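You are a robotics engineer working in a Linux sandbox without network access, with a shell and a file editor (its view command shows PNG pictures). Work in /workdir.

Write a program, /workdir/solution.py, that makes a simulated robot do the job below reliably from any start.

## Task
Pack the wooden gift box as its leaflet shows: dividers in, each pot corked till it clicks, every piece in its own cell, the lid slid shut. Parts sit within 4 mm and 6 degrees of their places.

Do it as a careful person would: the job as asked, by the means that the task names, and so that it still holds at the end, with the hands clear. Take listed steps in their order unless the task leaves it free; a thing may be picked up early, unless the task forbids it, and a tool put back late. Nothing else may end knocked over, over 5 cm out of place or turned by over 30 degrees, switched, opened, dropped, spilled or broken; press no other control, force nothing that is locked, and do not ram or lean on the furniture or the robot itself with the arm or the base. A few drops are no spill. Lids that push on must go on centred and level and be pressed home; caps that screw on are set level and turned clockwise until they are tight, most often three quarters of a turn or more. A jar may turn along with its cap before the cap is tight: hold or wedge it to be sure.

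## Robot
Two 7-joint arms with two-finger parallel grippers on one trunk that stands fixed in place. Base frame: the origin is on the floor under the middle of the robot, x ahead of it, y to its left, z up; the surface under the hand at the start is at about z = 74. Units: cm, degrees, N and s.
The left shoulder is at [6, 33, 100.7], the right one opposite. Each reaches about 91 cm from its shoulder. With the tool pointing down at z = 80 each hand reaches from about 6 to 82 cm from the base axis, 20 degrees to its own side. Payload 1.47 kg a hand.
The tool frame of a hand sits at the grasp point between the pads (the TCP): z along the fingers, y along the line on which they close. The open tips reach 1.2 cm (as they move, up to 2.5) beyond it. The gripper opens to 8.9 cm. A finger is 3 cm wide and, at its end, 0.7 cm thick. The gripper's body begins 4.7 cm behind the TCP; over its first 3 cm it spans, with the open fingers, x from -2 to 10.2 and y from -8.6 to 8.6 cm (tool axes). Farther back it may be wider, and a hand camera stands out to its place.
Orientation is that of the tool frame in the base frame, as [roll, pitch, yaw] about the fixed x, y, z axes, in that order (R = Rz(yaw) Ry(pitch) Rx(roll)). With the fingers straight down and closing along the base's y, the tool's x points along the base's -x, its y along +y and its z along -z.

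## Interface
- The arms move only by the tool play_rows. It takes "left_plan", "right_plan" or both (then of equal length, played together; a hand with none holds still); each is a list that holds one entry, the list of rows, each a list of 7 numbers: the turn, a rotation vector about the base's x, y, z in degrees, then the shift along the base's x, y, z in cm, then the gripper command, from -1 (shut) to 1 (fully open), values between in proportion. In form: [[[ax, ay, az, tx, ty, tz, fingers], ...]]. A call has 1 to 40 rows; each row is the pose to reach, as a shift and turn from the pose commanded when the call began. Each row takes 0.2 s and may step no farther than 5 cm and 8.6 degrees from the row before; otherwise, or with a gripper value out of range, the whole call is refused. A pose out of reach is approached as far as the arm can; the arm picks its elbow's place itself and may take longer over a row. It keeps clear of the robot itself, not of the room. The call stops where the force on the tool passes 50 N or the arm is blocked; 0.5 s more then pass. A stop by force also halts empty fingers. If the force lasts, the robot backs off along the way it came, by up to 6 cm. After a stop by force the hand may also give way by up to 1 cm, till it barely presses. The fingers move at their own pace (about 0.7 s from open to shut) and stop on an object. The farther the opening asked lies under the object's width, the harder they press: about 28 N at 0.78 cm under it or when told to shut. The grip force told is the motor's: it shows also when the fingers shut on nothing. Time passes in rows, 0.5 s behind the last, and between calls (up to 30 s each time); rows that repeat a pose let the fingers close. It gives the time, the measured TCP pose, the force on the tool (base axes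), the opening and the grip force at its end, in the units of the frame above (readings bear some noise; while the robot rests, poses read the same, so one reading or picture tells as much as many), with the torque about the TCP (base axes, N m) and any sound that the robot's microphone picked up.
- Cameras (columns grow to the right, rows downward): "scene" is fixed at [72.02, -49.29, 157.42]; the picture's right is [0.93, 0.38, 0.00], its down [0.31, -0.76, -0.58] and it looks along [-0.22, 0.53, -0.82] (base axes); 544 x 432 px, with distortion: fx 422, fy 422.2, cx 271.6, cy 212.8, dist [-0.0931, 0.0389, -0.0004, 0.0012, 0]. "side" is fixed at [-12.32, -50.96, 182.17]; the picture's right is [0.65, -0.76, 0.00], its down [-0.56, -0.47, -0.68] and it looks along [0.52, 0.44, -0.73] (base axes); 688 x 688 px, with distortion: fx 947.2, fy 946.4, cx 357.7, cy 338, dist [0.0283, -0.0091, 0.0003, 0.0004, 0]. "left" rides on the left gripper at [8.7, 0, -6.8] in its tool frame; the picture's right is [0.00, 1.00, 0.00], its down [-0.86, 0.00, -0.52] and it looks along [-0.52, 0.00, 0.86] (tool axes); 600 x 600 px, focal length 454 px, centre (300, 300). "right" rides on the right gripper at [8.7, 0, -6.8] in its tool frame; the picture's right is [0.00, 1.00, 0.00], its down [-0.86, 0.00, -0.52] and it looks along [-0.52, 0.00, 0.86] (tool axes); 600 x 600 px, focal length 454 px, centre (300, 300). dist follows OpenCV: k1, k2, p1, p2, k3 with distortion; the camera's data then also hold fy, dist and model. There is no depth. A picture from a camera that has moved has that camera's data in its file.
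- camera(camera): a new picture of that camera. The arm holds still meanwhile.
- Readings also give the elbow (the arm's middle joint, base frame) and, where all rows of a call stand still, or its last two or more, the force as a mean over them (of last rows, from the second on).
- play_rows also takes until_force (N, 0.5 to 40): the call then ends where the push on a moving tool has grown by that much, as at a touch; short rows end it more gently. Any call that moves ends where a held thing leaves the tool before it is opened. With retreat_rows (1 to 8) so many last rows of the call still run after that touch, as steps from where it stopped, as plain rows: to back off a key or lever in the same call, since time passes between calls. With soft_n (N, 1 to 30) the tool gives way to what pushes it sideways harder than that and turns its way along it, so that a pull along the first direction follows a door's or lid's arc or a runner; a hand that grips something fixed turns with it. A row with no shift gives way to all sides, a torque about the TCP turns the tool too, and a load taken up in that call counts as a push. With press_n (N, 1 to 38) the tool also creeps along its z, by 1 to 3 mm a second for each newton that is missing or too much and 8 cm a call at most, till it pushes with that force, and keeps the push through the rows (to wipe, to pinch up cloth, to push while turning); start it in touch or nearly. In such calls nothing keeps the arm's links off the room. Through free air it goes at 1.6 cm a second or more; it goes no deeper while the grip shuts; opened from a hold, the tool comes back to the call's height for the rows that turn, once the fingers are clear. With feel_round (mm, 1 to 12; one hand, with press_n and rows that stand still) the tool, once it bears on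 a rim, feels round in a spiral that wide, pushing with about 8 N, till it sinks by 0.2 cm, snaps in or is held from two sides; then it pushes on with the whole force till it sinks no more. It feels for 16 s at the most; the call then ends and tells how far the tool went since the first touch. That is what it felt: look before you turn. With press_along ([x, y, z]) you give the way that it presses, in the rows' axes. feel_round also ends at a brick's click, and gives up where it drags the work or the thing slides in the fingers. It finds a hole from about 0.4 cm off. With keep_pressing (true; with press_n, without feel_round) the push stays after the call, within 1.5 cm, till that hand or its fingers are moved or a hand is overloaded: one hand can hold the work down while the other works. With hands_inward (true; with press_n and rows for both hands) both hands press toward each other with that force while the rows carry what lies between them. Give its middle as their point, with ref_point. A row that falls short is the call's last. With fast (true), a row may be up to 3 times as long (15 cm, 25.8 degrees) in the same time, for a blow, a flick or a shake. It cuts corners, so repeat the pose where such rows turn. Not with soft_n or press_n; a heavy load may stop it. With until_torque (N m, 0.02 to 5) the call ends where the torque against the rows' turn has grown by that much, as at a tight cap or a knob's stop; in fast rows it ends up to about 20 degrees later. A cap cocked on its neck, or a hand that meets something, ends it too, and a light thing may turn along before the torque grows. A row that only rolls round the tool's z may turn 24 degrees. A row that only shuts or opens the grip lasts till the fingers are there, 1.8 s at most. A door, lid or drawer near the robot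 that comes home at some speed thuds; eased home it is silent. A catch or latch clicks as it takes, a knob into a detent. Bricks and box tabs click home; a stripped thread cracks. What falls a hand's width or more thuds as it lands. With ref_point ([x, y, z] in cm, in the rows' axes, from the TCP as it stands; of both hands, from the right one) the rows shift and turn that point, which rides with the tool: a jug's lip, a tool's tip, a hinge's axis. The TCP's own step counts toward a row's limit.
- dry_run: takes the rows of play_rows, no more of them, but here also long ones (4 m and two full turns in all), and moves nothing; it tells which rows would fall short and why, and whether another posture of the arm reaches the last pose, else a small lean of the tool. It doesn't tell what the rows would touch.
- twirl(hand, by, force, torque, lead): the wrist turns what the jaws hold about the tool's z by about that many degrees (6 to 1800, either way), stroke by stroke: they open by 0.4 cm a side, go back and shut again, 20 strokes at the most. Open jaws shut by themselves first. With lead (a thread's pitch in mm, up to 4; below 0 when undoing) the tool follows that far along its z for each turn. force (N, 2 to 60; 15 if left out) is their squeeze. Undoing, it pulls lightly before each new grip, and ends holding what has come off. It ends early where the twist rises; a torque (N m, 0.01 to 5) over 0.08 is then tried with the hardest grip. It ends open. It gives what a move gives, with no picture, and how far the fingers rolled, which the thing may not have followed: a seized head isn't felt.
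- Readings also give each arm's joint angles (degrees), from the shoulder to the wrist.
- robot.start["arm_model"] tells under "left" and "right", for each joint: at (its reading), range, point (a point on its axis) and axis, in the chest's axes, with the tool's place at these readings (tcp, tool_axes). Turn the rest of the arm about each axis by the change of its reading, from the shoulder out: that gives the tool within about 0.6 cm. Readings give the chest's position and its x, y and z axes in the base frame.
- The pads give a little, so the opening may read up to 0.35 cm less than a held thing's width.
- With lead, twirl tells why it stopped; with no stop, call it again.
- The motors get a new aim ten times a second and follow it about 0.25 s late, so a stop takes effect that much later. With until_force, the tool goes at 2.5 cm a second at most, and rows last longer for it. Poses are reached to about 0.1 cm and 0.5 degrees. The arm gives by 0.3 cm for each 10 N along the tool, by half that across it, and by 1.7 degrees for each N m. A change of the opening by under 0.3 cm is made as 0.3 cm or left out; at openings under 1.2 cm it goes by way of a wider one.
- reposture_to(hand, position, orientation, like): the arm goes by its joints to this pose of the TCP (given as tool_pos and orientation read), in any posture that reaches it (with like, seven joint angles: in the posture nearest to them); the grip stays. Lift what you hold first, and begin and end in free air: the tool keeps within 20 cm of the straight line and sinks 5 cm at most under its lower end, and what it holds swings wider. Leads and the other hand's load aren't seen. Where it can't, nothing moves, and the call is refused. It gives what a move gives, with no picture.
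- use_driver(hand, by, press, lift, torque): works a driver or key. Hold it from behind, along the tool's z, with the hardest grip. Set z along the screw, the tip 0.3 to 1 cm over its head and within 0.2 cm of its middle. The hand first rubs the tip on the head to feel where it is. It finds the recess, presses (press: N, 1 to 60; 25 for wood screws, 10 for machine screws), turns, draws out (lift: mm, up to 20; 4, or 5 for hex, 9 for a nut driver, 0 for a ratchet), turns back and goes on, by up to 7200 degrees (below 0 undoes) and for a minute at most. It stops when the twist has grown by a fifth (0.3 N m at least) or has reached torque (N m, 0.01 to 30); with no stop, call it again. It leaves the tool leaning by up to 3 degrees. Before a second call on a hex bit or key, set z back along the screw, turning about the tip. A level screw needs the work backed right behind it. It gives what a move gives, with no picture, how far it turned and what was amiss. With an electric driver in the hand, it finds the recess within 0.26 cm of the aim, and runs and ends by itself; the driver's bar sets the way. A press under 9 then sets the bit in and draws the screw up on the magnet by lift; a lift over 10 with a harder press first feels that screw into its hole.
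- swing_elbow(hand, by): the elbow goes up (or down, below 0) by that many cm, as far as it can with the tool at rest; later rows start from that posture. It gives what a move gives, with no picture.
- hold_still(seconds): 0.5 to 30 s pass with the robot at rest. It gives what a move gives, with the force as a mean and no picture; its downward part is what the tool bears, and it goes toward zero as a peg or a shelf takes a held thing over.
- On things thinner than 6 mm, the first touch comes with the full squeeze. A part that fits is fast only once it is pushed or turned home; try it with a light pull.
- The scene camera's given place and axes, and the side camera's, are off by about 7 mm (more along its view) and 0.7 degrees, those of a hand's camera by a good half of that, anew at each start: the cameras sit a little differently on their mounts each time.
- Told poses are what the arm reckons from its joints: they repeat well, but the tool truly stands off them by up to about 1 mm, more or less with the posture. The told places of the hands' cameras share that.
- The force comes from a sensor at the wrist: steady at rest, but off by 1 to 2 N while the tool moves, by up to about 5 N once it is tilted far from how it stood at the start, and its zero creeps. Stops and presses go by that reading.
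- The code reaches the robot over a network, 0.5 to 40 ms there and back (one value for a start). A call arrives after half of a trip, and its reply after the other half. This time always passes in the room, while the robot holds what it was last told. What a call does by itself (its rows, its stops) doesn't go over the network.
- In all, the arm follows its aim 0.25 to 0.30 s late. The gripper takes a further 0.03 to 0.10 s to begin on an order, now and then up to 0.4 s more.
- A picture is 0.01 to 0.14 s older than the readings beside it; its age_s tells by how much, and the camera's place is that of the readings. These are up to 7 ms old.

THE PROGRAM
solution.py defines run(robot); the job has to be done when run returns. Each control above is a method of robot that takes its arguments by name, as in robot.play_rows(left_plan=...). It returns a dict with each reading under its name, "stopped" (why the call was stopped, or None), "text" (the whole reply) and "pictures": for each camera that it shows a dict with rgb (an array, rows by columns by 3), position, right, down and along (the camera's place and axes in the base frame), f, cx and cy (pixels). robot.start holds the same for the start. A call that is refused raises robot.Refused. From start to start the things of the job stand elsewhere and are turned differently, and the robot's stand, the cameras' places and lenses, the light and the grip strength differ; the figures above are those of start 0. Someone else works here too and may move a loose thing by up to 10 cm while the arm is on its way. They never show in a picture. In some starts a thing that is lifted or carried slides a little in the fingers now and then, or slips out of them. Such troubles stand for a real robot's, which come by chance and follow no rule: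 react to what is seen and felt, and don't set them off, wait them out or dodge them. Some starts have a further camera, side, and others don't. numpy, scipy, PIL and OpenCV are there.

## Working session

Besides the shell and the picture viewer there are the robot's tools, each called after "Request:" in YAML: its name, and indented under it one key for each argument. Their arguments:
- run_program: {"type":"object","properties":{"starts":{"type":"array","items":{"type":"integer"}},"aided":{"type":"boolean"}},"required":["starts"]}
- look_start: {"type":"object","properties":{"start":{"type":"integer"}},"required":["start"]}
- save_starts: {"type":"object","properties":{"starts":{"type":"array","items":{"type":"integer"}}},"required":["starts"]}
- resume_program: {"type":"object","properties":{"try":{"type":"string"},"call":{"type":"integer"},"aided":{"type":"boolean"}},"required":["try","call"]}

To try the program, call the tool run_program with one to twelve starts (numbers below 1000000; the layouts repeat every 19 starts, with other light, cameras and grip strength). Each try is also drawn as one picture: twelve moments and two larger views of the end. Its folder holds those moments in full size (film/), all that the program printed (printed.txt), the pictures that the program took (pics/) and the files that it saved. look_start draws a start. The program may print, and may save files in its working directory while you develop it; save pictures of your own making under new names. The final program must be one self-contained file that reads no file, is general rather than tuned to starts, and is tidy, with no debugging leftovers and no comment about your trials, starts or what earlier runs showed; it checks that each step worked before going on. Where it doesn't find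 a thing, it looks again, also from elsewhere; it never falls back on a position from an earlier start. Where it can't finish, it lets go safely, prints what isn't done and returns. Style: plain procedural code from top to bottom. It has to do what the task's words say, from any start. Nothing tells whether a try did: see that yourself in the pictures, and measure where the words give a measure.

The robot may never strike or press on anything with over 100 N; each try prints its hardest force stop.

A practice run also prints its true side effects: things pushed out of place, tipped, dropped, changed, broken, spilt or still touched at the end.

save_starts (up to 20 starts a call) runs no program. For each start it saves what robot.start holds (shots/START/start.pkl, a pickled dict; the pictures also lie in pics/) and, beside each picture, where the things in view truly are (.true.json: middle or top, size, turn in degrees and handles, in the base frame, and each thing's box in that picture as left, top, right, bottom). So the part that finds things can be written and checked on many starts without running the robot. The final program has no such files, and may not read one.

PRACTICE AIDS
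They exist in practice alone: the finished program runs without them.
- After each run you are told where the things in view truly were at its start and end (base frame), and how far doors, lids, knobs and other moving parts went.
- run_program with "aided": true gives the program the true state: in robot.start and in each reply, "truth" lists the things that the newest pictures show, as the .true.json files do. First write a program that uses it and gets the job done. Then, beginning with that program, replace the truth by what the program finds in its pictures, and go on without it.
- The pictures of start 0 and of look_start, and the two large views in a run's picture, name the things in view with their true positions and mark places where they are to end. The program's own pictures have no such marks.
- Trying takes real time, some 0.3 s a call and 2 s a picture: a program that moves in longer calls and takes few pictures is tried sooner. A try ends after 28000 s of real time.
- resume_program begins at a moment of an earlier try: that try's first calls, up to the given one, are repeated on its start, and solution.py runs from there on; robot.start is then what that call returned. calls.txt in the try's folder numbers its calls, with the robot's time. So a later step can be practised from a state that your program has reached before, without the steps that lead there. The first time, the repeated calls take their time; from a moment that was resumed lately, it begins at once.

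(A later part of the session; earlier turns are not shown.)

```bash
cd /workdir && cat src/c_see.py src/d_arm.py
```

```text
# ---------------------------------------------------------------- pictures

def ramp(value, width):
    return np.clip(value / width + 0.5, 0, 1)


def likeness(colour, sample):
    """How much samples of a view's tint have this colour, from 0 to 1."""
    red, blue, light = sample[..., 0], sample[..., 1], sample[..., 2]
    if colour == 'table':
        return ramp(0.13 - abs(red), 0.06) * ramp(0.17 - abs(blue + 0.1), 0.06) * ramp(light + 0.8 - 2 * blue, 0.2)
    if colour == 'paper':
        return ramp(red - 0.13, 0.06) * ramp(0.42 - np.hypot(red, blue), 0.1) * ramp(light + 0.3, 0.2)
    if colour == 'matches':
        return ramp(red - 0.15, 0.1)
    hue, half, least = COLOURS[colour]
    like = ramp(half - abs(wrap(np.degrees(np.arctan2(blue, red)) - hue)), 10) * ramp(np.hypot(red, blue) - least, 0.14)
    return like * ramp(0.62 - np.hypot(red, blue), 0.1) * ramp(light + 0.1, 0.3) if colour == 'cream' else like


def log_colour(rgb):
    return np.log(cv2.GaussianBlur(rgb.astype(np.float32), (0, 0), 0.9) + 6)


def table_colour(pictures):
    """The lit table is the bluer half of all that is neither dark nor strongly coloured."""
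    pixels = np.vstack([log_colour(picture['rgb'])[:380:4, ::4].reshape(-1, 3) for picture in pictures])
    blueness = pixels[:, 2] - pixels[:, 0]
    pixels = pixels[(pixels[:, 1] > np.percentile(pixels[:, 1], 60) - 0.3) & (blueness > 0.05)]
    blueness = pixels[:, 2] - pixels[:, 0]
    return np.median(pixels[blueness >= np.median(blueness)], axis=0)


def make_view(picture, tool, width, lens):
    """A picture with its tint against the table, the camera's true pose, and the fingers blanked out."""
    camera = np.eye(4)
    camera[:3] = np.c_[picture['right'], picture['down'], picture['along'], picture['position']]
    log = log_colour(picture['rgb']) - lens['table']
    tint = np.dstack([log[..., 0] - log[..., 1], log[..., 2] - log[..., 1], log[..., 1], np.ones_like(log[..., 1])])
    view = {'rgb': cv2.GaussianBlur(picture['rgb'].astype(np.float32), (0, 0), 0.7), 'tint': tint,
            'camera': camera @ lens['mount'], 'focal': picture['f'], 'tool': tool, 'width': width,
            'centre': np.array([picture['cx'], picture['cy']]) - 0.5}
    return view


def project(view, points):
    local = (points - view['camera'][:3, 3]) @ view['camera'][:3, :3]
    return local[..., :2] / np.maximum(local[..., 2:], 0.5) * view['focal'] + view['centre']


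def sample(image, uv):
    flat = uv.reshape(-1, uv.shape[-2], 2).astype(np.float32)
    return cv2.remap(image, flat, None, cv2.INTER_LINEAR).reshape(*uv.shape[:-1], -1)


def blank(view, points, margin=4):
    """Mark as unseen what lies behind the convex body round these points."""
    hull = cv2.convexHull(project(view, points).round().astype(np.int32))
    cv2.fillConvexPoly(view['tint'], hull, (0, 0, 0, 0))
    cv2.polylines(view['tint'], [hull], True, (0, 0, 0, 0), 2 * margin)


def blank_fingers(view, margin):
    reach, half = tip(view['width']), view['width'] / 2
    for side in (1, -1):
        for xs, ys, zs in (((-1.5, 1.5), (0, 0.65), (0, -3.8)), ((-1.3, 1.3), (0, 1.25), (-1.5, -5.2)),
                           ((-1.6, 1.6), (0.3, 1.9), (-3.2, -5.2)), ((-1.6, 1.6), (0.3, 4.0), (-4.4, -7))):
            blank(view, apply(view['tool'], block(xs, side * (half + np.array(ys)), reach + np.array(zs))), margin)


def silhouette(view, shape, pose):
    """For each part: points on its outline (in the shape's axes), their outward normals in the picture, its colour."""
    found, covers = [], []
    for points, colour in reversed(shape['parts']):
        uv = project(view, apply(pose, points))
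        corner = cv2.convexHull(uv.astype(np.float32), returnPoints=False)[:, 0]
        sides = uv[np.roll(corner, -1)] - uv[corner]
        lengths = np.linalg.norm(sides, axis=1) + 1e-9
        normals = sides[:, ::-1] * [1, -1] / lengths[:, None]
        count = int(np.clip(lengths.sum() / 5, 12, 120))
        along = (np.arange(count) + 0.5) / count * lengths.sum()
        k = np.searchsorted(np.cumsum(lengths), along)
        rest = ((np.cumsum(lengths)[k] - along) / lengths[k])[:, None]
        spots = points[corner[k]] * rest + points[np.roll(corner, -1)[k]] * (1 - rest)
        free = np.ones(count, bool)
        for cover_normals, cover_offsets in covers:
            free &= (project(view, apply(pose, spots)) @ cover_normals.T - cover_offsets).max(axis=1) > 2
        covers.append((normals, (uv[corner] * normals).sum(axis=1)))
        if free.any():
            found.append((spots[free], normals[k][free], colour))
    return found


def edge_points(view, shape, pose):
    """Points with normals on the silhouette and on those further edges that hide what lies behind them."""
    found = [(spots, normals) for spots, normals, _ in silhouette(view, shape, pose)]
    eye = apply(inverse(pose), view['camera'][:3, 3])
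    for start, end, open_side in shape['edges']:
        if (eye - start) @ open_side < 0.25 * (eye[2] - start[2]) or not any(open_side):
            ends = project(view, apply(pose, [start, end]))
            length = np.linalg.norm(ends[1] - ends[0]) + 1e-9
            spots = np.linspace(start, end, int(np.clip(length / 6, 4, 24)))
            found.append((spots, np.tile((ends[1] - ends[0])[::-1] * [1, -1] / length, (len(spots), 1))))
    return np.vstack([f[0] for f in found]), np.vstack([f[1] for f in found])


def agreement(views, shape, pose, steps, gap):
    """For each step from the pose: how far the parts' colours end on their outlines, from 0 to 1."""
    turns = Rotation.from_rotvec(steps[:, :3], degrees=True).as_matrix() @ pose[:3, :3]
    total, seen, count = np.zeros(len(steps)), np.zeros(len(steps)), 1e-9
    for view in views:
        reach = max(2.0, gap * view['focal'] / distance(view['camera'], pose))
        parts = silhouette(view, shape, pose)
        for spots, normals, colour in parts:
            uv = project(view, spots @ turns.transpose(0, 2, 1) + (pose[:3, 3] + steps[:, 3:])[:, None])
            inner, outer = sample(view['tint'], uv - reach * normals), sample(view['tint'], uv + reach * normals)
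            shown = (inner[..., 3] > 0.99) & (outer[..., 3] > 0.99)
            total += ((likeness(colour, inner) - likeness(colour, outer)) * shown).sum(axis=1)
            seen += shown.sum(axis=1)
            count += len(spots) / len(views)
    return total / np.maximum(seen + 0.03 * count, 0.3 * count)


def search(views, shape, pose, freedom):
    """The pose, within one unit of each row of freedom, whose outline agrees best with the views."""
    for span, gap in ((1, 0.2), (0.25, 0.08)):
        steps = lattice(*[np.linspace(-span, span, 9)] * len(freedom)) @ freedom
        score = agreement(views, shape, pose, steps, gap)
        best = score > score.max() - 0.01
        middle = np.linalg.norm(steps - steps[best].mean(axis=0), axis=1)
        pose = nudged(pose, steps[np.where(best, middle, np.inf).argmin()])
    return pose


def edge_hits(view, shape, pose, reach):
    """Edge points of the shape, their normals, and where along these the picture changes most; also how many show."""
    spots, normals = edge_points(view, shape, pose)
    uv, offsets = project(view, apply(pose, spots)), np.arange(-reach - 1, reach + 1.01, 0.25)
    line = uv[:, None] + offsets[:, None] * normals[:, None]
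    profile = sum(sample(view['rgb'], line + k * normals[:, None, ::-1] * [1, -1]) for k in (-2, -1, 0, 1, 2)) / 5
    change = np.linalg.norm(profile[:, 8:] - profile[:, :-8], axis=2)
    offsets, peak = offsets[4:-4], change.argmax(axis=1)
    weight = (change - 0.8 * change.max(axis=1, keepdims=True)).clip(0) * (abs(offsets - offsets[peak, None]) < 2)
    hits = uv + ((weight @ offsets) / (weight.sum(axis=1) + 1e-9))[:, None] * normals
    shown = sample(view['tint'], line)[..., 3].min(axis=1) > 0.99
    clear = shown & (peak > 0) & (peak < len(offsets) - 1) & (change.max(axis=1) > 7)
    return spots[clear], normals[clear], hits[clear], shown.sum()


def misses(view, pose, found):
    spots, normals, hits, _ = found
    return ((project(view, apply(pose, spots)) - hits) * normals).sum(axis=1)


def refine(views, shape, pose, freedom):
    """Draw the shape's edges onto those in the views. Returns the pose and the share of edge points met."""
    amounts = np.zeros(len(freedom))
    for reach in (4, 2.5, 2):
        found = [edge_hits(view, shape, nudged(pose, amounts @ freedom), reach) for view in views]

        def errors(trial):
            moved = nudged(pose, trial @ freedom)
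            return np.concatenate([misses(view, moved, f) for view, f in zip(views, found)] + [trial * 0.5])
        result = least_squares(errors, amounts, loss='cauchy', f_scale=0.6, xtol=1e-4, ftol=1e-4)
        amounts = result.x
    met = (abs(result.fun[:-len(freedom)]) < 1).sum() / (sum(f[3] for f in found) + 5)
    return nudged(pose, amounts @ freedom), met


def on_table(span, turn=0.0):
    """The freedom to slide on the table by span and to turn there by turn."""
    rows = [[0, 0, 0, span, 0, 0], [0, 0, 0, 0, span, 0]] + [[0, 0, turn, 0, 0, 0]] * bool(turn)
    return np.array(rows, float)


def fit(views, shape, pose, freedom):
    """The best pose near the given one, with a score from 0 to 1 for its colours and its edges."""
    pose, met = refine(views, shape, search(views, shape, pose, freedom), freedom)
    return pose, (agreement(views, shape, pose, np.zeros((1, 6)), 0.18)[0] + met) / 2


def calibrate(views, box):
    """Fit the mount of one hand's camera and the box's pose together. Returns both and the share of edges met."""
    shape, slide = SHAPES['box'], on_table(1, 1)
    values = np.zeros(9)
    for span, reach in ((1.6, 2), (0.5, 2), (0, 4), (0, 2.5), (0, 2)):
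        found = []
        for view in views:
            view = {**view, 'camera': view['camera'] @ nudged(np.eye(4), values[:6])}
            pose = nudged(box, values[6:] @ slide)
            if span:
                pose = search([view], shape, pose, np.eye(6)[3:] * span)
                pose, _ = refine([view], shape, pose, np.diag([1, 1, 1, 0.5, 0.5, 0.5]))
            found.append(edge_hits(view, shape, pose, reach))

        def errors(trial):
            mount, pose = nudged(np.eye(4), trial[:6]), nudged(box, trial[6:] @ slide)
            return np.concatenate([misses({**view, 'camera': view['camera'] @ mount}, pose, f)
                                   for view, f in zip(views, found)] + [trial * 0.5])
        result = least_squares(errors, values, loss='cauchy', f_scale=2 if span else 0.6, ftol=1e-5)
        values = result.x
    met = (abs(result.fun[:-9]) < 1).sum() / (sum(f[3] for f in found) + 50)
    return nudged(np.eye(4), values[:6]), nudged(box, values[6:] @ slide), met


# ---------------------------------------------------------------- finding things on the table

CELL = 0.4
GRID = np.stack(np.meshgrid(np.arange(16, 96, CELL), np.arange(-64, 64, CELL), indexing='ij'), axis=-1)


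def from_above(views, colour, height):
    """On the grid at this height over the table: the sum of the views' likeness to the colour, and their number."""
    points = np.dstack([GRID, np.full(GRID.shape[:2], TABLE + height)])
    total, count = np.zeros((2, *GRID.shape[:2]), np.float32)
    for view in views:
        tint = sample(view['tint'], project(view, points))
        total += likeness(colour, tint) * (tint[..., 3] > 0.99)
        count += tint[..., 3] > 0.99
    return total, count


def stencil(shape, colour, yaw, band):
    """A filter that answers to the parts of this colour: a band inside their footprint less a band outside."""
    size = int((max(np.hypot(p[:, 0], p[:, 1]).max() for p, _ in shape['parts']) + 2 * band) / CELL) + 1
    inside = np.zeros((2 * size + 1, 2 * size + 1), np.uint8)
    for points in (p for p, part_colour in shape['parts'] if part_colour == colour):
        corners = (apply(frame(yaw=yaw), points)[:, 1::-1] / CELL + size) * 16
        cv2.fillConvexPoly(inside, cv2.convexHull(corners.round().astype(np.int32)), 1, shift=4)
    inner = (inside > 0) & (ndimage.distance_transform_edt(inside) * CELL <= band)
    outer = (inside == 0) & (ndimage.distance_transform_edt(1 - inside) * CELL <= band + CELL)
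    return (inner / inner.sum() - outer / outer.sum()).astype(np.float32)


def candidates(views, name, count):
    """Rough poses of the places that look most like this shape from above."""
    shape = SHAPES[name]
    points, colour = shape['parts'][0]
    total, seen = from_above(views, colour, 1.2 if name in ROUND else points[:, 2].mean())
    like = total / np.maximum(seen, 1)
    yaws = [0] if name in ROUND else np.arange(0, 360 if name == 'rack' else 180, 6)
    band = {'lid': 0.8, 'rack': 0.8, 'box': 2.5}.get(name, 1.5)
    answers = np.array([cv2.filter2D(like, -1, stencil(shape, colour, yaw, band)) for yaw in yaws])
    best = answers.max(axis=0)
    peaks = np.argwhere((best == ndimage.maximum_filter(best, 9)) & (best > 0.12))
    peaks = sorted(map(tuple, peaks), key=lambda at: -best[at])[:count]
    return [frame((*GRID[at], TABLE), yaws[answers[:, at[0], at[1]].argmax()]) for at in peaks]


def best_views(views, shape, pose, count=4):
    """The views that show most of the shape, from close by and from above."""
    points = apply(pose, np.vstack([p[::max(1, len(p) // 12)] for p, _ in shape['parts']]))

    def worth(view):
        shown = (sample(view['tint'], project(view, points))[:, 3] > 0.99).mean()
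        away = view['camera'][:3, 3] - pose[:3, 3]
        return shown ** 2 * away[2] ** 2 / np.linalg.norm(away) ** 2.5
    return sorted(views, key=worth)[-count:]


def judge(views, shape, pose, freedom):
    """Fit in all views, then score each on its own, as they differ a little; the worst is left out."""
    pose, _ = fit(views, shape, pose, freedom)
    scores = sorted(fit([view], shape, pose, on_table(0.3))[1] for view in views)
    return pose, np.mean(scores[len(scores) > 2:])


def find(views, name, count=3):
    """The fits of the upright shape at its candidate places, as (pose, score), the best first."""
    shape, found = SHAPES[name], []
    for rough in candidates(views, name, count):
        near = best_views(views, shape, rough)
        for flip in (0, 180) if name in ('box', 'lid') else (0,):
            found.append(judge(near, shape, rough @ frame(yaw=flip), on_table(1.2, 0 if name in ROUND else 6)))
    return sorted(found, key=lambda f: -f[1])


# ---------------------------------------------------------------- the arms

STATE = {}
OPEN = 8.9
HIGH = TABLE + 16


class Trouble(Exception):
    """A step did not go as planned, and the table has to be looked at anew."""


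def call(control, **arguments):
    """Use one of the robot's moving controls, and note its readings and any sound."""
    reply = getattr(STATE['robot'], control)(**arguments)
    STATE['reply'] = reply
    STATE['heard'] += str(reply.get('heard') or '')
    return reply


def tool_pose(hand):
    roll, pitch, yaw = STATE['reply'][hand + '_orientation']
    return frame(STATE['reply'][hand + '_tool_pos'], yaw, pitch, roll)


def width_of(hand):
    return STATE['reply'][hand + '_grip_width']


def other(hand):
    return 'right' if hand == 'left' else 'left'


def pointing_down(position, yaw, lean=0.0):
    """A tool pose. At yaw 0 the camera is on the robot's side; a positive lean lowers the camera's side."""
    return frame(position, yaw, 180 - lean)


def raised(pose, height):
    return shifted(pose, max(0.0, height - pose[2, 3]) * UP)


def from_shoulder(hand, point):
    return np.array([point[0] - 6, point[1] - 33 * SIDE[hand]])


def wrist_roll(hand, pose):
    """The tool's yaw against the line from the shoulder, 0 to 360. The last joint cannot pass through 0."""
    return (heading(pose[:3, 1]) - 90 - heading(from_shoulder(hand, pose[:3, 3]))) % 360


def slack(hand, pose):
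    """How much farther the arm could stretch at this pose; below 0 it is out of reach."""
    wrist = pose[:3, 3] - 24.7 * pose[:3, 2] - (6, 33 * SIDE[hand], 100.7)
    along = wrist @ pose[:3, 2]
    stretch = np.hypot(np.sqrt(wrist @ wrist - along ** 2) - 7.6, along)
    return min(62.6 - stretch, stretch - 20, 162 - abs(wrist_roll(hand, pose) - 180))


def reaches(hand, pose, spare=0.0):
    return min(slack(hand, pose), slack(hand, raised(pose, HIGH))) >= spare


def upright_posture(hand, pose):
    """Joint angles with the arm in a vertical plane and the elbow on top."""
    wrist = pose[:3, 3] - 24.7 * pose[:3, 2]
    out, rise = np.linalg.norm(from_shoulder(hand, wrist)) - 7.6, wrist[2] - 100.7
    upper, lower, span = 29.77, 35.12, min(np.hypot(out, rise), 64.0)
    lift = np.degrees(np.arctan2(out, rise) - np.arccos((upper ** 2 + span ** 2 - lower ** 2) / (2 * upper * span)))
    bend = 180 - np.degrees(np.arccos((upper ** 2 + lower ** 2 - span ** 2) / (2 * upper * lower)))
    shoulder, elbow = lift - 10.2, bend + 22.9
    angles = (-SIDE[hand] * heading(from_shoulder(hand, wrist)), shoulder, 0, elbow, 0, 180 - shoulder - elbow,
              SIDE[hand] * (wrist_roll(hand, pose) - 180))
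    return [float(angle) for angle in angles]


def line(hand, start, end, stride=4.0):
    """Poses along the straight way from start to end, turning the way round that the last joint allows."""
    swing = heading(end[:3, 1]) - heading(start[:3, 1])
    bearing = heading(from_shoulder(hand, end[:3, 3])) - heading(from_shoulder(hand, start[:3, 3]))
    swing += 360 * round((wrist_roll(hand, end) - wrist_roll(hand, start) + bearing - swing) / 360)
    swing = np.array([0, 0, swing, 0, 0, 0])
    rest = step_between(start, nudged(end, -swing))
    turn = abs(swing[2]) + np.linalg.norm(rest[:3])
    count = int(max(np.linalg.norm(rest[3:]) / stride, turn / min(7.0, 6 * stride))) + 1
    return [nudged(nudged(start, rest * k / count), swing * k / count) for k in range(1, count + 1)]


def check_load(hand):
    load = STATE['load']
    if load and load['hand'] == hand and width_of(hand) < load['width'] - min(0.4, load['width'] / 2):
        raise Trouble(f"the {load['name']} slipped out of the fingers")


def play(hand, poses, **options):
    """Move through the poses. Returns whether the move was stopped."""
    base, fingers = tool_pose(hand), 2 * STATE['opening'][hand] / OPEN - 1
    for first in range(0, len(poses), 24):
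        batch = poses[first:first + 24]
        rows = [[*map(float, step_between(base, pose)), float(fingers)] for pose in batch]
        stopped = call('play_rows', **{hand + '_plan': [rows]}, **options)['stopped']
        check_load(hand)
        if stopped:
            return True
        base = batch[-1]
    return False


def go(hand, target, stride=4.0):
    """Move to the target through free air, and make up for what the move fell short."""
    for _ in range(3):
        if play(hand, line(hand, tool_pose(hand), target, stride) + [target]):
            raise Trouble(f'the {hand} hand was stopped on its way')
        error = step_between(tool_pose(hand), target)
        if np.linalg.norm(error[3:]) < 0.07 and np.linalg.norm(error[:3]) < 0.3:
            return
    if np.linalg.norm(error[3:]) > 0.4 or np.linalg.norm(error[:3]) > 2:
        raise Trouble(f'the {hand} hand fell short of its goal')


def feel(hand, target, force=6.0, stride=0.35):
    """Move towards the target until something is touched. Returns how much of the way is left."""
    start = tool_pose(hand)
    play(hand, line(hand, start, target, stride), until_force=force)
    return (target - tool_pose(hand))[:3, 3] @ (target - start)[:3, 3] / distance(start, target)


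def set_fingers(hand, width):
    if width != STATE['opening'][hand]:
        STATE['opening'][hand] = width
        play(hand, [tool_pose(hand)])


def rise(hand, height=HIGH):
    pose = tool_pose(hand)
    if pose[2, 3] < height - 0.5:
        play(hand, line(hand, pose, raised(pose, height)))


def swing_to(hand, target):
    """Take an empty hand to a pose high over the table."""
    rise(hand)
    orientation = Rotation.from_matrix(target[:3, :3]).as_euler('xyz', degrees=True)
    call('reposture_to', hand=hand, position=target[:3, 3].tolist(), orientation=orientation.tolist(),
         like=upright_posture(hand, target))


def park(hand):
    rest = pointing_down((30, 50 * SIDE[hand], TABLE + 30), 75 * SIDE[hand])
    if distance(tool_pose(hand), rest) > 2:
        swing_to(hand, rest)
```

```bash
cd /workdir && cat src/e_world.py src/f_hand.py
```

```text
# ---------------------------------------------------------------- looking at the table

def snap(hand):
    return STATE['robot'].camera(camera=hand)['pictures'][hand], tool_pose(hand), width_of(hand)


def view_of(hand, shot, margin=4):
    view = make_view(*shot, STATE['lens'][hand])
    blank_fingers(view, margin)
    return view


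def blank_shape(view, shape, pose, margin=5):
    for points, _ in shape['parts']:
        blank(view, apply(pose, points), margin)


def look(hand):
    return view_of(hand, snap(hand))


def tour(hand, poses):
    """A picture from each of these high poses."""
    park(other(hand))
    shots = []
    for pose in poses:
        swing_to(hand, pose)
        play(hand, [tool_pose(hand)])
        shots.append(snap(hand))
        set_fingers(hand, OPEN)
    return shots


def overview_poses(hand, shift=(0, 0)):
    places = np.array([(42, 32), (60, 30), (60, 6), (42, 8)]) + shift
    return [pointing_down((x, y * SIDE[hand], TABLE + 33), 180, -15) for x, y in places]


def poses_round(hand, point, height):
    """Poses that show a point from four sides, as near to it as the arm reaches."""
    away = from_shoulder(hand, point)
    place = point[:2] - away / np.linalg.norm(away) * max(2, np.linalg.norm(away) - 63)
    return [pointing_down((*place, TABLE + height), heading(away) + roll) for roll in (30, 110, 190, 280)]


def look_round(hand, point, height=21):
    return [view_of(hand, shot) for shot in tour(hand, poses_round(hand, point, height))]


def overview(shift=(0, 0)):
    rise('left')
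    rise('right')
    return [view_of(hand, shot) for hand in SIDE for shot in tour(hand, overview_poses(hand, shift))]


def calibrate_cameras():
    """Find the box, and from four sides of it the true mounts of both cameras. Returns all views taken."""
    for shift in ((0, 0), (3, -4), (-5, 5)):
        shots = {}
        for hand in SIDE:
            set_fingers(hand, OPEN)
            shots[hand] = tour(hand, overview_poses(hand, shift))
            STATE['lens'][hand] = {'mount': np.eye(4), 'table': table_colour([shot[0] for shot in shots[hand]])}
        found = find([view_of(hand, shot, 25) for hand in SIDE for shot in shots[hand]], 'box')
        shares = []
        for hand in ('right', 'left') if found else ():
            box = found[0][0]
            shots[hand] += tour(hand, poses_round(hand, box[:3, 3], 21))
            views = [view_of(hand, shot, 25) for shot in shots[hand]]
            views = best_views(views[:4], SHAPES['box'], box, 2) + views[4:]
            mount, box, met = max((calibrate(views, box @ frame(yaw=flip)) for flip in (0, 180)), key=lambda c: c[2])
            STATE['lens'][hand]['mount'] = mount
            shares.append(met)
        if shares and min(shares) > 0.5:
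            return [view_of(hand, shot) for hand in SIDE for shot in shots[hand]]
    raise Trouble('the box was not seen well enough to set up the cameras')


def put(name, shape, pose):
    STATE['things'][name] = {'shape': shape, 'pose': pose}


def pose_of(name):
    if name not in STATE['things']:
        raise Trouble(f'the {name} was not found')
    return STATE['things'][name]['pose']


def shape_of(name):
    return SHAPES[STATE['things'][name]['shape']]


def bounds(shape):
    points = np.vstack([p for p, _ in shape['parts']])
    return points.min(axis=0), points.max(axis=0)


def taken(pose):
    """Whether this place lies within a thing that is already known."""
    for thing in STATE['things'].values():
        low, high = bounds(SHAPES[thing['shape']])
        local = apply(inverse(thing['pose']), pose[:3, 3])
        if (low[:2] < local[:2]).all() and (local[:2] < high[:2]).all():
            return True
    return False


def note_things(views):
    """Find what is still to be packed. Returns the names of what is missing."""
    STATE['things'] = {name: thing for name, thing in STATE['things'].items() if name == 'stand'}
    wanted = [name for name in ('box', 'lid', 'burner', 'match holder', *(colour + ' pot' for colour in POTS))
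              if name not in STATE['packed']]
    for name in wanted:
        shape = name.replace(' pot', ' corked') if name in STATE['corked'] else name
        for pose, score in find(views, shape):
            if score > 0.45 and not taken(pose):
                put(name, shape, pose)
                break
    if 'stand' not in STATE['things']:
        for pose, score in find(views, 'rack')[:1]:
            if score > 0.35:
                put('stand', 'stand', pose)
    for name, y in zip(DIVIDERS, (3.6, 0, -3.6)):
        if name not in STATE['packed']:
            wanted.append(name)
            if 'stand' in STATE['things']:
                put(name, name.split()[-2], pose_of('stand') @ frame((0, y, 0.4)))
    corks = [f'cork {k + 1}' for k in range(len(POTS) - len(STATE['corked']))]
    found = [pose for pose, score in find(views, 'cork', 12) if score > 0.5 and not taken(pose)] if corks else []
    for name, pose in zip(corks, found):
        put(name, 'cork', pose)
    return [name for name in wanted + corks if name not in STATE['things']]


def disc(cells):
    return (np.hypot(*np.mgrid[-cells:cells + 1, -cells:cells + 1]) <= cells + 0.3).astype(np.uint8)


def note_clutter(views):
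    """A height map of all else: whatever is not bare table counts as 5 cm high, and the leaflets slope up."""
    for view in views:
        for name, thing in STATE['things'].items():
            blank_shape(view, shape_of(name), thing['pose'])
    bare, seen = from_above(views, 'table', 0)
    clutter = (bare <= 0.3 * seen) & ((seen > 0) | (cv2.dilate(footprints(STATE['things']), disc(9)) == 0))
    clutter = cv2.morphologyEx(clutter.astype(np.uint8), cv2.MORPH_OPEN, disc(1))
    paper, seen = from_above(views, 'paper', 0)
    paper = cv2.morphologyEx((paper > 0.5 * seen).astype(np.uint8) & clutter, cv2.MORPH_CLOSE, disc(3))
    paper = np.maximum.accumulate(cv2.morphologyEx(paper, cv2.MORPH_OPEN, np.ones((5, 30), np.uint8)), axis=0)
    slope = cv2.dilate(np.minimum(1.4 * CELL * paper.cumsum(axis=0), 27), np.ones((1, 5), np.uint8))
    STATE['clutter'] = np.maximum(5.0 * clutter, slope).astype(np.float32)


def survey(views):
    """Note where everything is; where something is missing, look from other places as well."""
    for shift in ((4, -6), (-7, 8), None):
        missing = note_things(views)
        if not missing or shift is None:
            break
        views = overview(shift) + (look_round('left', pose_of('box')[:3, 3]) if 'box' not in missing else [])
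    note_clutter(views)


# ---------------------------------------------------------------- free room

MARGINS = ((0, 0.1), (1, 0.25), (2, 0.5), (3, 0.9), (5, 1.4))


def footprints(names):
    """A height map of these things."""
    heights = np.zeros(GRID.shape[:2], np.float32)
    for name in names:
        for points, _ in shape_of(name)['parts']:
            points, layer = apply(pose_of(name), points), np.zeros_like(heights)
            corners = ((points[:, :2] - GRID[0, 0])[:, ::-1] / CELL * 16).round().astype(np.int32)
            cv2.fillConvexPoly(layer, cv2.convexHull(corners), float(points[:, 2].max() - TABLE), shift=4)
            heights = np.maximum(heights, layer)
    return heights


def obstacles(*without):
    """Height maps of all but the named things, grown sideways and upwards by each of the margins."""
    heights = np.maximum(STATE['clutter'], footprints(name for name in STATE['things'] if name not in without))
    grown = [cv2.dilate(heights, disc(cells)) for cells, _ in MARGINS]
    return np.array([layer + over * (layer > 0) for layer, (_, over) in zip(grown, MARGINS)])


def overlap(maps, points):
    """For each margin, how far each point lies under the map."""
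    i, j = np.clip(((points[:, :2] - GRID[0, 0]) / CELL).round().astype(int), 0, np.array(GRID.shape[:2]) - 1).T
    return maps[:, i, j] - (points[:, 2] - TABLE)


def room(maps, points):
    """How clear the points are: above 0 they touch nothing, and each further 1 is a wider margin kept."""
    hit = (overlap(maps, points) > 0).mean(axis=1)
    return (hit == 0).sum() - hit.mean()


def hand_points(opening):
    """Points on the lower and outer sides of the gripper and its camera, in the tool's axes."""
    rungs = ((0, 0), (0.7, 0), (1.4, 0.75), (1.9, 3.2), (3.0, 4.6), (4.2, 6.0))
    fingers = [(x, side * (opening / 2 + out), tip(opening) - back)
               for x in (-1.5, 0, 1.5) for side in (1, -1) for out, back in rungs]
    return np.vstack([fingers, lattice(np.linspace(-2, 10.2, 10), np.linspace(-5, 5, 9), [-4.7]),
                      lattice(np.linspace(-4, 11.5, 7), np.linspace(-5.5, 5.5, 5), [-7.7, -14])])


def body_points(shape):
    low, high = bounds(shape)
    return lattice(*(np.linspace(low[k], high[k], int((high[k] - low[k]) / 1.2) + 2) for k in (0, 1)),
                   (low[2], high[2]))


def free_places(name, yaws, margin):
    """Poses on the table at which the thing is clear of all else by the margin, those nearest to it first."""
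    pose, places, costs = pose_of(name), [], []
    blocked = (obstacles(name)[0] > 0).astype(np.float32)
    corners = body_points(shape_of(name))
    size = int((np.hypot(corners[:, 0], corners[:, 1]).max() + margin) / CELL) + 2
    for yaw in yaws:
        shadow = np.zeros((2 * size + 1, 2 * size + 1), np.uint8)
        outline = (apply(frame(yaw=yaw), corners)[:, 1::-1] / CELL + size).round().astype(np.int32)
        cv2.fillConvexPoly(shadow, cv2.convexHull(outline), 1)
        shadow = cv2.dilate(shadow, disc(round(margin / CELL))).astype(np.float32)
        for x, y in GRID[::4, ::4][cv2.filter2D(blocked, -1, shadow)[::4, ::4] < 0.5]:
            places.append((x, y, yaw))
            costs.append(np.hypot(x - pose[0, 3], y - pose[1, 3]) + abs(wrap(yaw - heading(pose[:3, 0]))) / 12)
    return (frame((*places[k][:2], TABLE), places[k][2]) for k in np.argsort(costs))


# ---------------------------------------------------------------- taking, carrying and setting down

def kind_of(name):
    return STATE['things'][name]['shape'].split()[-1]


def grips(name, leans=(0,)):
    """The ways to hold a thing: tool poses in its own axes, each with the width between the fingers."""
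    kind = kind_of(name)
    tips, width = GRIPS[kind]
    places = {'long': [(0, 0)], 'short': [(2.4, 0), (-2.4, 0)], 'lid': [(HANDLE, 0)], 'box': [(0, 5.6), (0, -5.6)]}
    yaws = (90, 270) if kind == 'lid' else (0, 180) if kind in places else range(0, 360, 10)
    ways = [(place, yaw, width) for place in places.get(kind, [(0, 0)]) for yaw in yaws]
    if kind == 'lid' and len(leans) > 1:
        ways += [((HANDLE, 0), yaw, 5.0) for yaw in (0, 180)]
    found = []
    for (place, yaw, width), lean in itertools.product(ways, leans):
        lowest = tips if not lean else max(0.3, tips - 0.7) + 1.45 * np.sin(np.radians(abs(lean)))
        found.append((pointing_down((*place, lowest), yaw, lean) @ frame((0, 0, -tip(width))), width))
    return found


def rank(hand, tool, width, maps):
    """How good it is to bring the opened hand to this pose; below 0 it is out of reach or touches something."""
    if not reaches(hand, tool):
        return -np.inf
    lean = np.degrees(np.arccos(min(1.0, -tool[2, 2])))
    ease = min(abs(wrap(wrist_roll(hand, tool))), 100) / 300 + min(slack(hand, tool), 8) / 24
    return room(maps, apply(tool, hand_points(width + 2))) * (1 - lean / 50) + 0.1 * ease


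def best_grip(hand, name, ways=None, maps=None):
    """The best of the ways to hold the thing where it is, as (rank, tool pose in its axes, width)."""
    maps = obstacles(name) if maps is None else maps
    ranked = [(rank(hand, pose_of(name) @ grip, width, maps), grip, width)
              for grip, width in (grips(name) if ways is None else ways)]
    return max(ranked, key=lambda entry: entry[0], default=(-np.inf, None, None))


def travel(hand, target):
    """Up as far as the way needs, across, and down to the target."""
    start, load = tool_pose(hand), STATE['load']
    if not load and (distance(start, target) > 12 or len(line(hand, start, target)) > 8):
        park(other(hand))
        swing_to(hand, raised(target, HIGH))
        return go(hand, target)
    points = hand_points(width_of(hand))
    if load:
        points = np.vstack([points, apply(inverse(load['grip']), body_points(shape_of(load['name'])))])
    maps, plans = obstacles(load and load['name'])[3:4], []
    middle = (start[:3, 3] + target[:3, 3]) / 2
    for pull in (0, 8, 16):
        inward = from_shoulder(hand, middle) * pull / np.linalg.norm(from_shoulder(hand, middle))
        stops = [start, *(shifted(pose, (*(middle[:2] - inward - pose[:2, 3]), 0)) for pose in (start, target) if pull),
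                 target]
        way = [pose for a, b in zip(stops, stops[1:]) for pose in line(hand, a, b, 1.0)]
        height = max(start[2, 3], target[2, 3], *(pose[2, 3] + overlap(maps, apply(pose, points)).max() for pose in way))
        if all(slack(hand, raised(pose, height)) > -1.2 for pose in way):
            plans.append((height + pull / 4, height, stops))
    if not plans:
        raise Trouble(f'there is no free way for the {hand} hand')
    _, height, stops = min(plans, key=lambda plan: plan[0])
    stops = [start] + [raised(pose, height) for pose in stops]
    stride = 2.0 if load else 4.0
    if play(hand, [pose for a, b in zip(stops, stops[1:]) for pose in line(hand, a, b, stride)]):
        raise Trouble(f'the {hand} hand was stopped on its way')
    go(hand, target, stride)


def freedom_of(name, span):
    return on_table(span, 0 if STATE['things'][name]['shape'] in ROUND else 3 * span)


def check_place(hand, name, span=1.2, least=0.42):
    """Look at a thing from where the hand is, and note its pose. Returns by how much that has changed."""
    view, load, old = look(hand), STATE['load'], pose_of(name)
    if load and load['name'] != name:
        blank_load(view)
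    pose, score = fit([view], shape_of(name), old, freedom_of(name, span))
    if score < least:
        raise Trouble(f'the {name} is not where it was')
    STATE['things'][name]['pose'] = pose
    step = step_between(old, pose)
    return np.linalg.norm(step[3:]) + abs(step[2]) / 8


def blank_load(view):
    load = STATE['load']
    pose = view['tool'] @ inverse(load['grip'])
    if load['name'] == 'lid':
        for xs, ys in (((-8.4, -7.5), (-5.5, 5.5)), ((5.9, 8.4), (-5.5, 5.5)),
                       ((-8.4, 8.4), (4.5, 5.5)), ((-8.4, 8.4), (-5.5, -4.5))):
            blank(view, apply(pose, block(xs, ys, (0, 0.35))), 3)
        blank(view, apply(pose, SHAPES['lid']['parts'][1][0]))
    else:
        blank_shape(view, shape_of(load['name']), pose, 10)


def hover_over(hand, name, pose_for, least=0.42):
    """Go to the pose that belongs to the thing's pose, and follow the thing until it is seen to stay put."""
    for _ in range(5):
        travel(hand, pose_for(pose_of(name)))
        if check_place(hand, name, least=least) < 0.35:
            return
    raise Trouble(f'the {name} does not stay put')


def take(hand, name, grip, width):
    """Look at the thing, grip it in the given way, and note how it sits in the hand."""
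    park(other(hand))
    kind, top = kind_of(name), bounds(shape_of(name))[1][2]
    back = frame((0, 0, -(top - grip[2, 3] + tip(width) + (3.0 if kind in ('lid', 'box') else 2.2))))
    rise(hand, pose_of(name)[2, 3] + top + 4)
    set_fingers(hand, min(OPEN, width + 2))
    if kind in LENGTH:
        views = []
        for side in (5, -5):
            travel(hand, raised(pose_of(name) @ grip @ frame((0, side, 0)), HIGH))
            views.append(look(hand))
        pose, score = fit(views, shape_of(name), pose_of(name), on_table(0.6, 2))
        if score < 0.4:
            raise Trouble(f'the {name} is not in its stand')
        STATE['things'][name]['pose'] = pose
    else:
        hover_over(hand, name, lambda pose: pose @ grip @ back)
    go(hand, pose_of(name) @ grip @ back)
    if feel(hand, pose_of(name) @ grip, stride=0.5) > 0.4:
        raise Trouble(f'the fingers met something on the way down to the {name}')
    if name in STATE['things'] and STATE['things'][name]['shape'] in ROUND and check_place(hand, name, 0.8, 0.3) > 0.5:
        raise Trouble(f'the {name} is not between the fingers')
    set_fingers(hand, 0)
    if abs(width_of(hand) - width) > min(0.35, width / 2):
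        raise Trouble(f'the fingers did not close on the {name}')
    seat = inverse(tool_pose(hand)) @ pose_of(name)
    planned = inverse(grip)
    seat[1, 3] = planned[1, 3]
    if STATE['things'][name]['shape'] not in ROUND:
        seat[:3, :3] = planned[:3, :3]
    STATE['load'] = {'hand': hand, 'name': name, 'grip': inverse(seat), 'width': width_of(hand)}


def holding_at(pose):
    """The tool pose that puts the held thing at this pose."""
    return pose @ STATE['load']['grip']


def load_pose():
    return tool_pose(STATE['load']['hand']) @ inverse(STATE['load']['grip'])


def let_go(hand, by=1.6):
    """Open the fingers by so much and draw them straight back."""
    load, pose = STATE['load'], tool_pose(hand)
    STATE['things'][load['name']]['pose'] = load_pose()
    STATE['load'] = None
    set_fingers(hand, min(OPEN, load['width'] + by))
    play(hand, line(hand, pose, pose @ frame((0, 0, -5.5)), 1.5))


def set_down(hand, pose):
    """Carry the held thing to this pose on the table and leave it there."""
    name = STATE['load']['name']
    travel(hand, holding_at(shifted(pose, 1.3 * UP)))
    if feel(hand, holding_at(shifted(pose, -0.3 * UP)), 8 if name == 'box' else 5, 0.2) > 1.3:
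        raise Trouble(f'the {name} met something before it reached the table')
    let_go(hand)
    STATE['things'][name]['pose'] = pose


def shift_thing(name, suits, margin):
    """Move a thing, with whichever hand reaches it, to the nearest free place that suits."""
    maps, source = obstacles(name), pose_of(name)
    is_round = STATE['things'][name]['shape'] in ROUND
    ways = [(rank(hand, source @ grip, width, maps), hand, grip, width)
            for hand in SIDE for grip, width in grips(name, (0,) if name == 'box' else (0, -18, -32))]
    ways = sorted((way for way in ways if way[0] > -np.inf), key=lambda way: -way[0])
    ways = [way for way in ways if way[0] > min(ways[0][0] - 1, 1)]
    for pose in free_places(name, [heading(source[:3, 0])] if is_round else range(0, 360, 15), margin) if ways else ():
        if suits(pose):
            for _, hand, grip, width in ways:
                if rank(hand, pose @ grip, width, maps) > 1:
                    take(hand, name, grip, width)
                    return set_down(hand, pose)
    raise Trouble(f'there is no way to move the {name} to a better place')


def bring_near(name, hand, ways=None):
    """See to it that this hand can take the thing in one of the ways. Returns the best way."""
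    ways = grips(name) if ways is None else ways
    if best_grip(hand, name, ways)[0] == -np.inf:
        maps = obstacles(name)
        shift_thing(name, lambda pose: any(reaches(hand, pose @ grip, 3) and rank(hand, pose @ grip, width, maps) > 2
                                           for grip, width in ways[::1 + len(ways) // 10]), 2.0)
    return best_grip(hand, name, ways)[1:]
```

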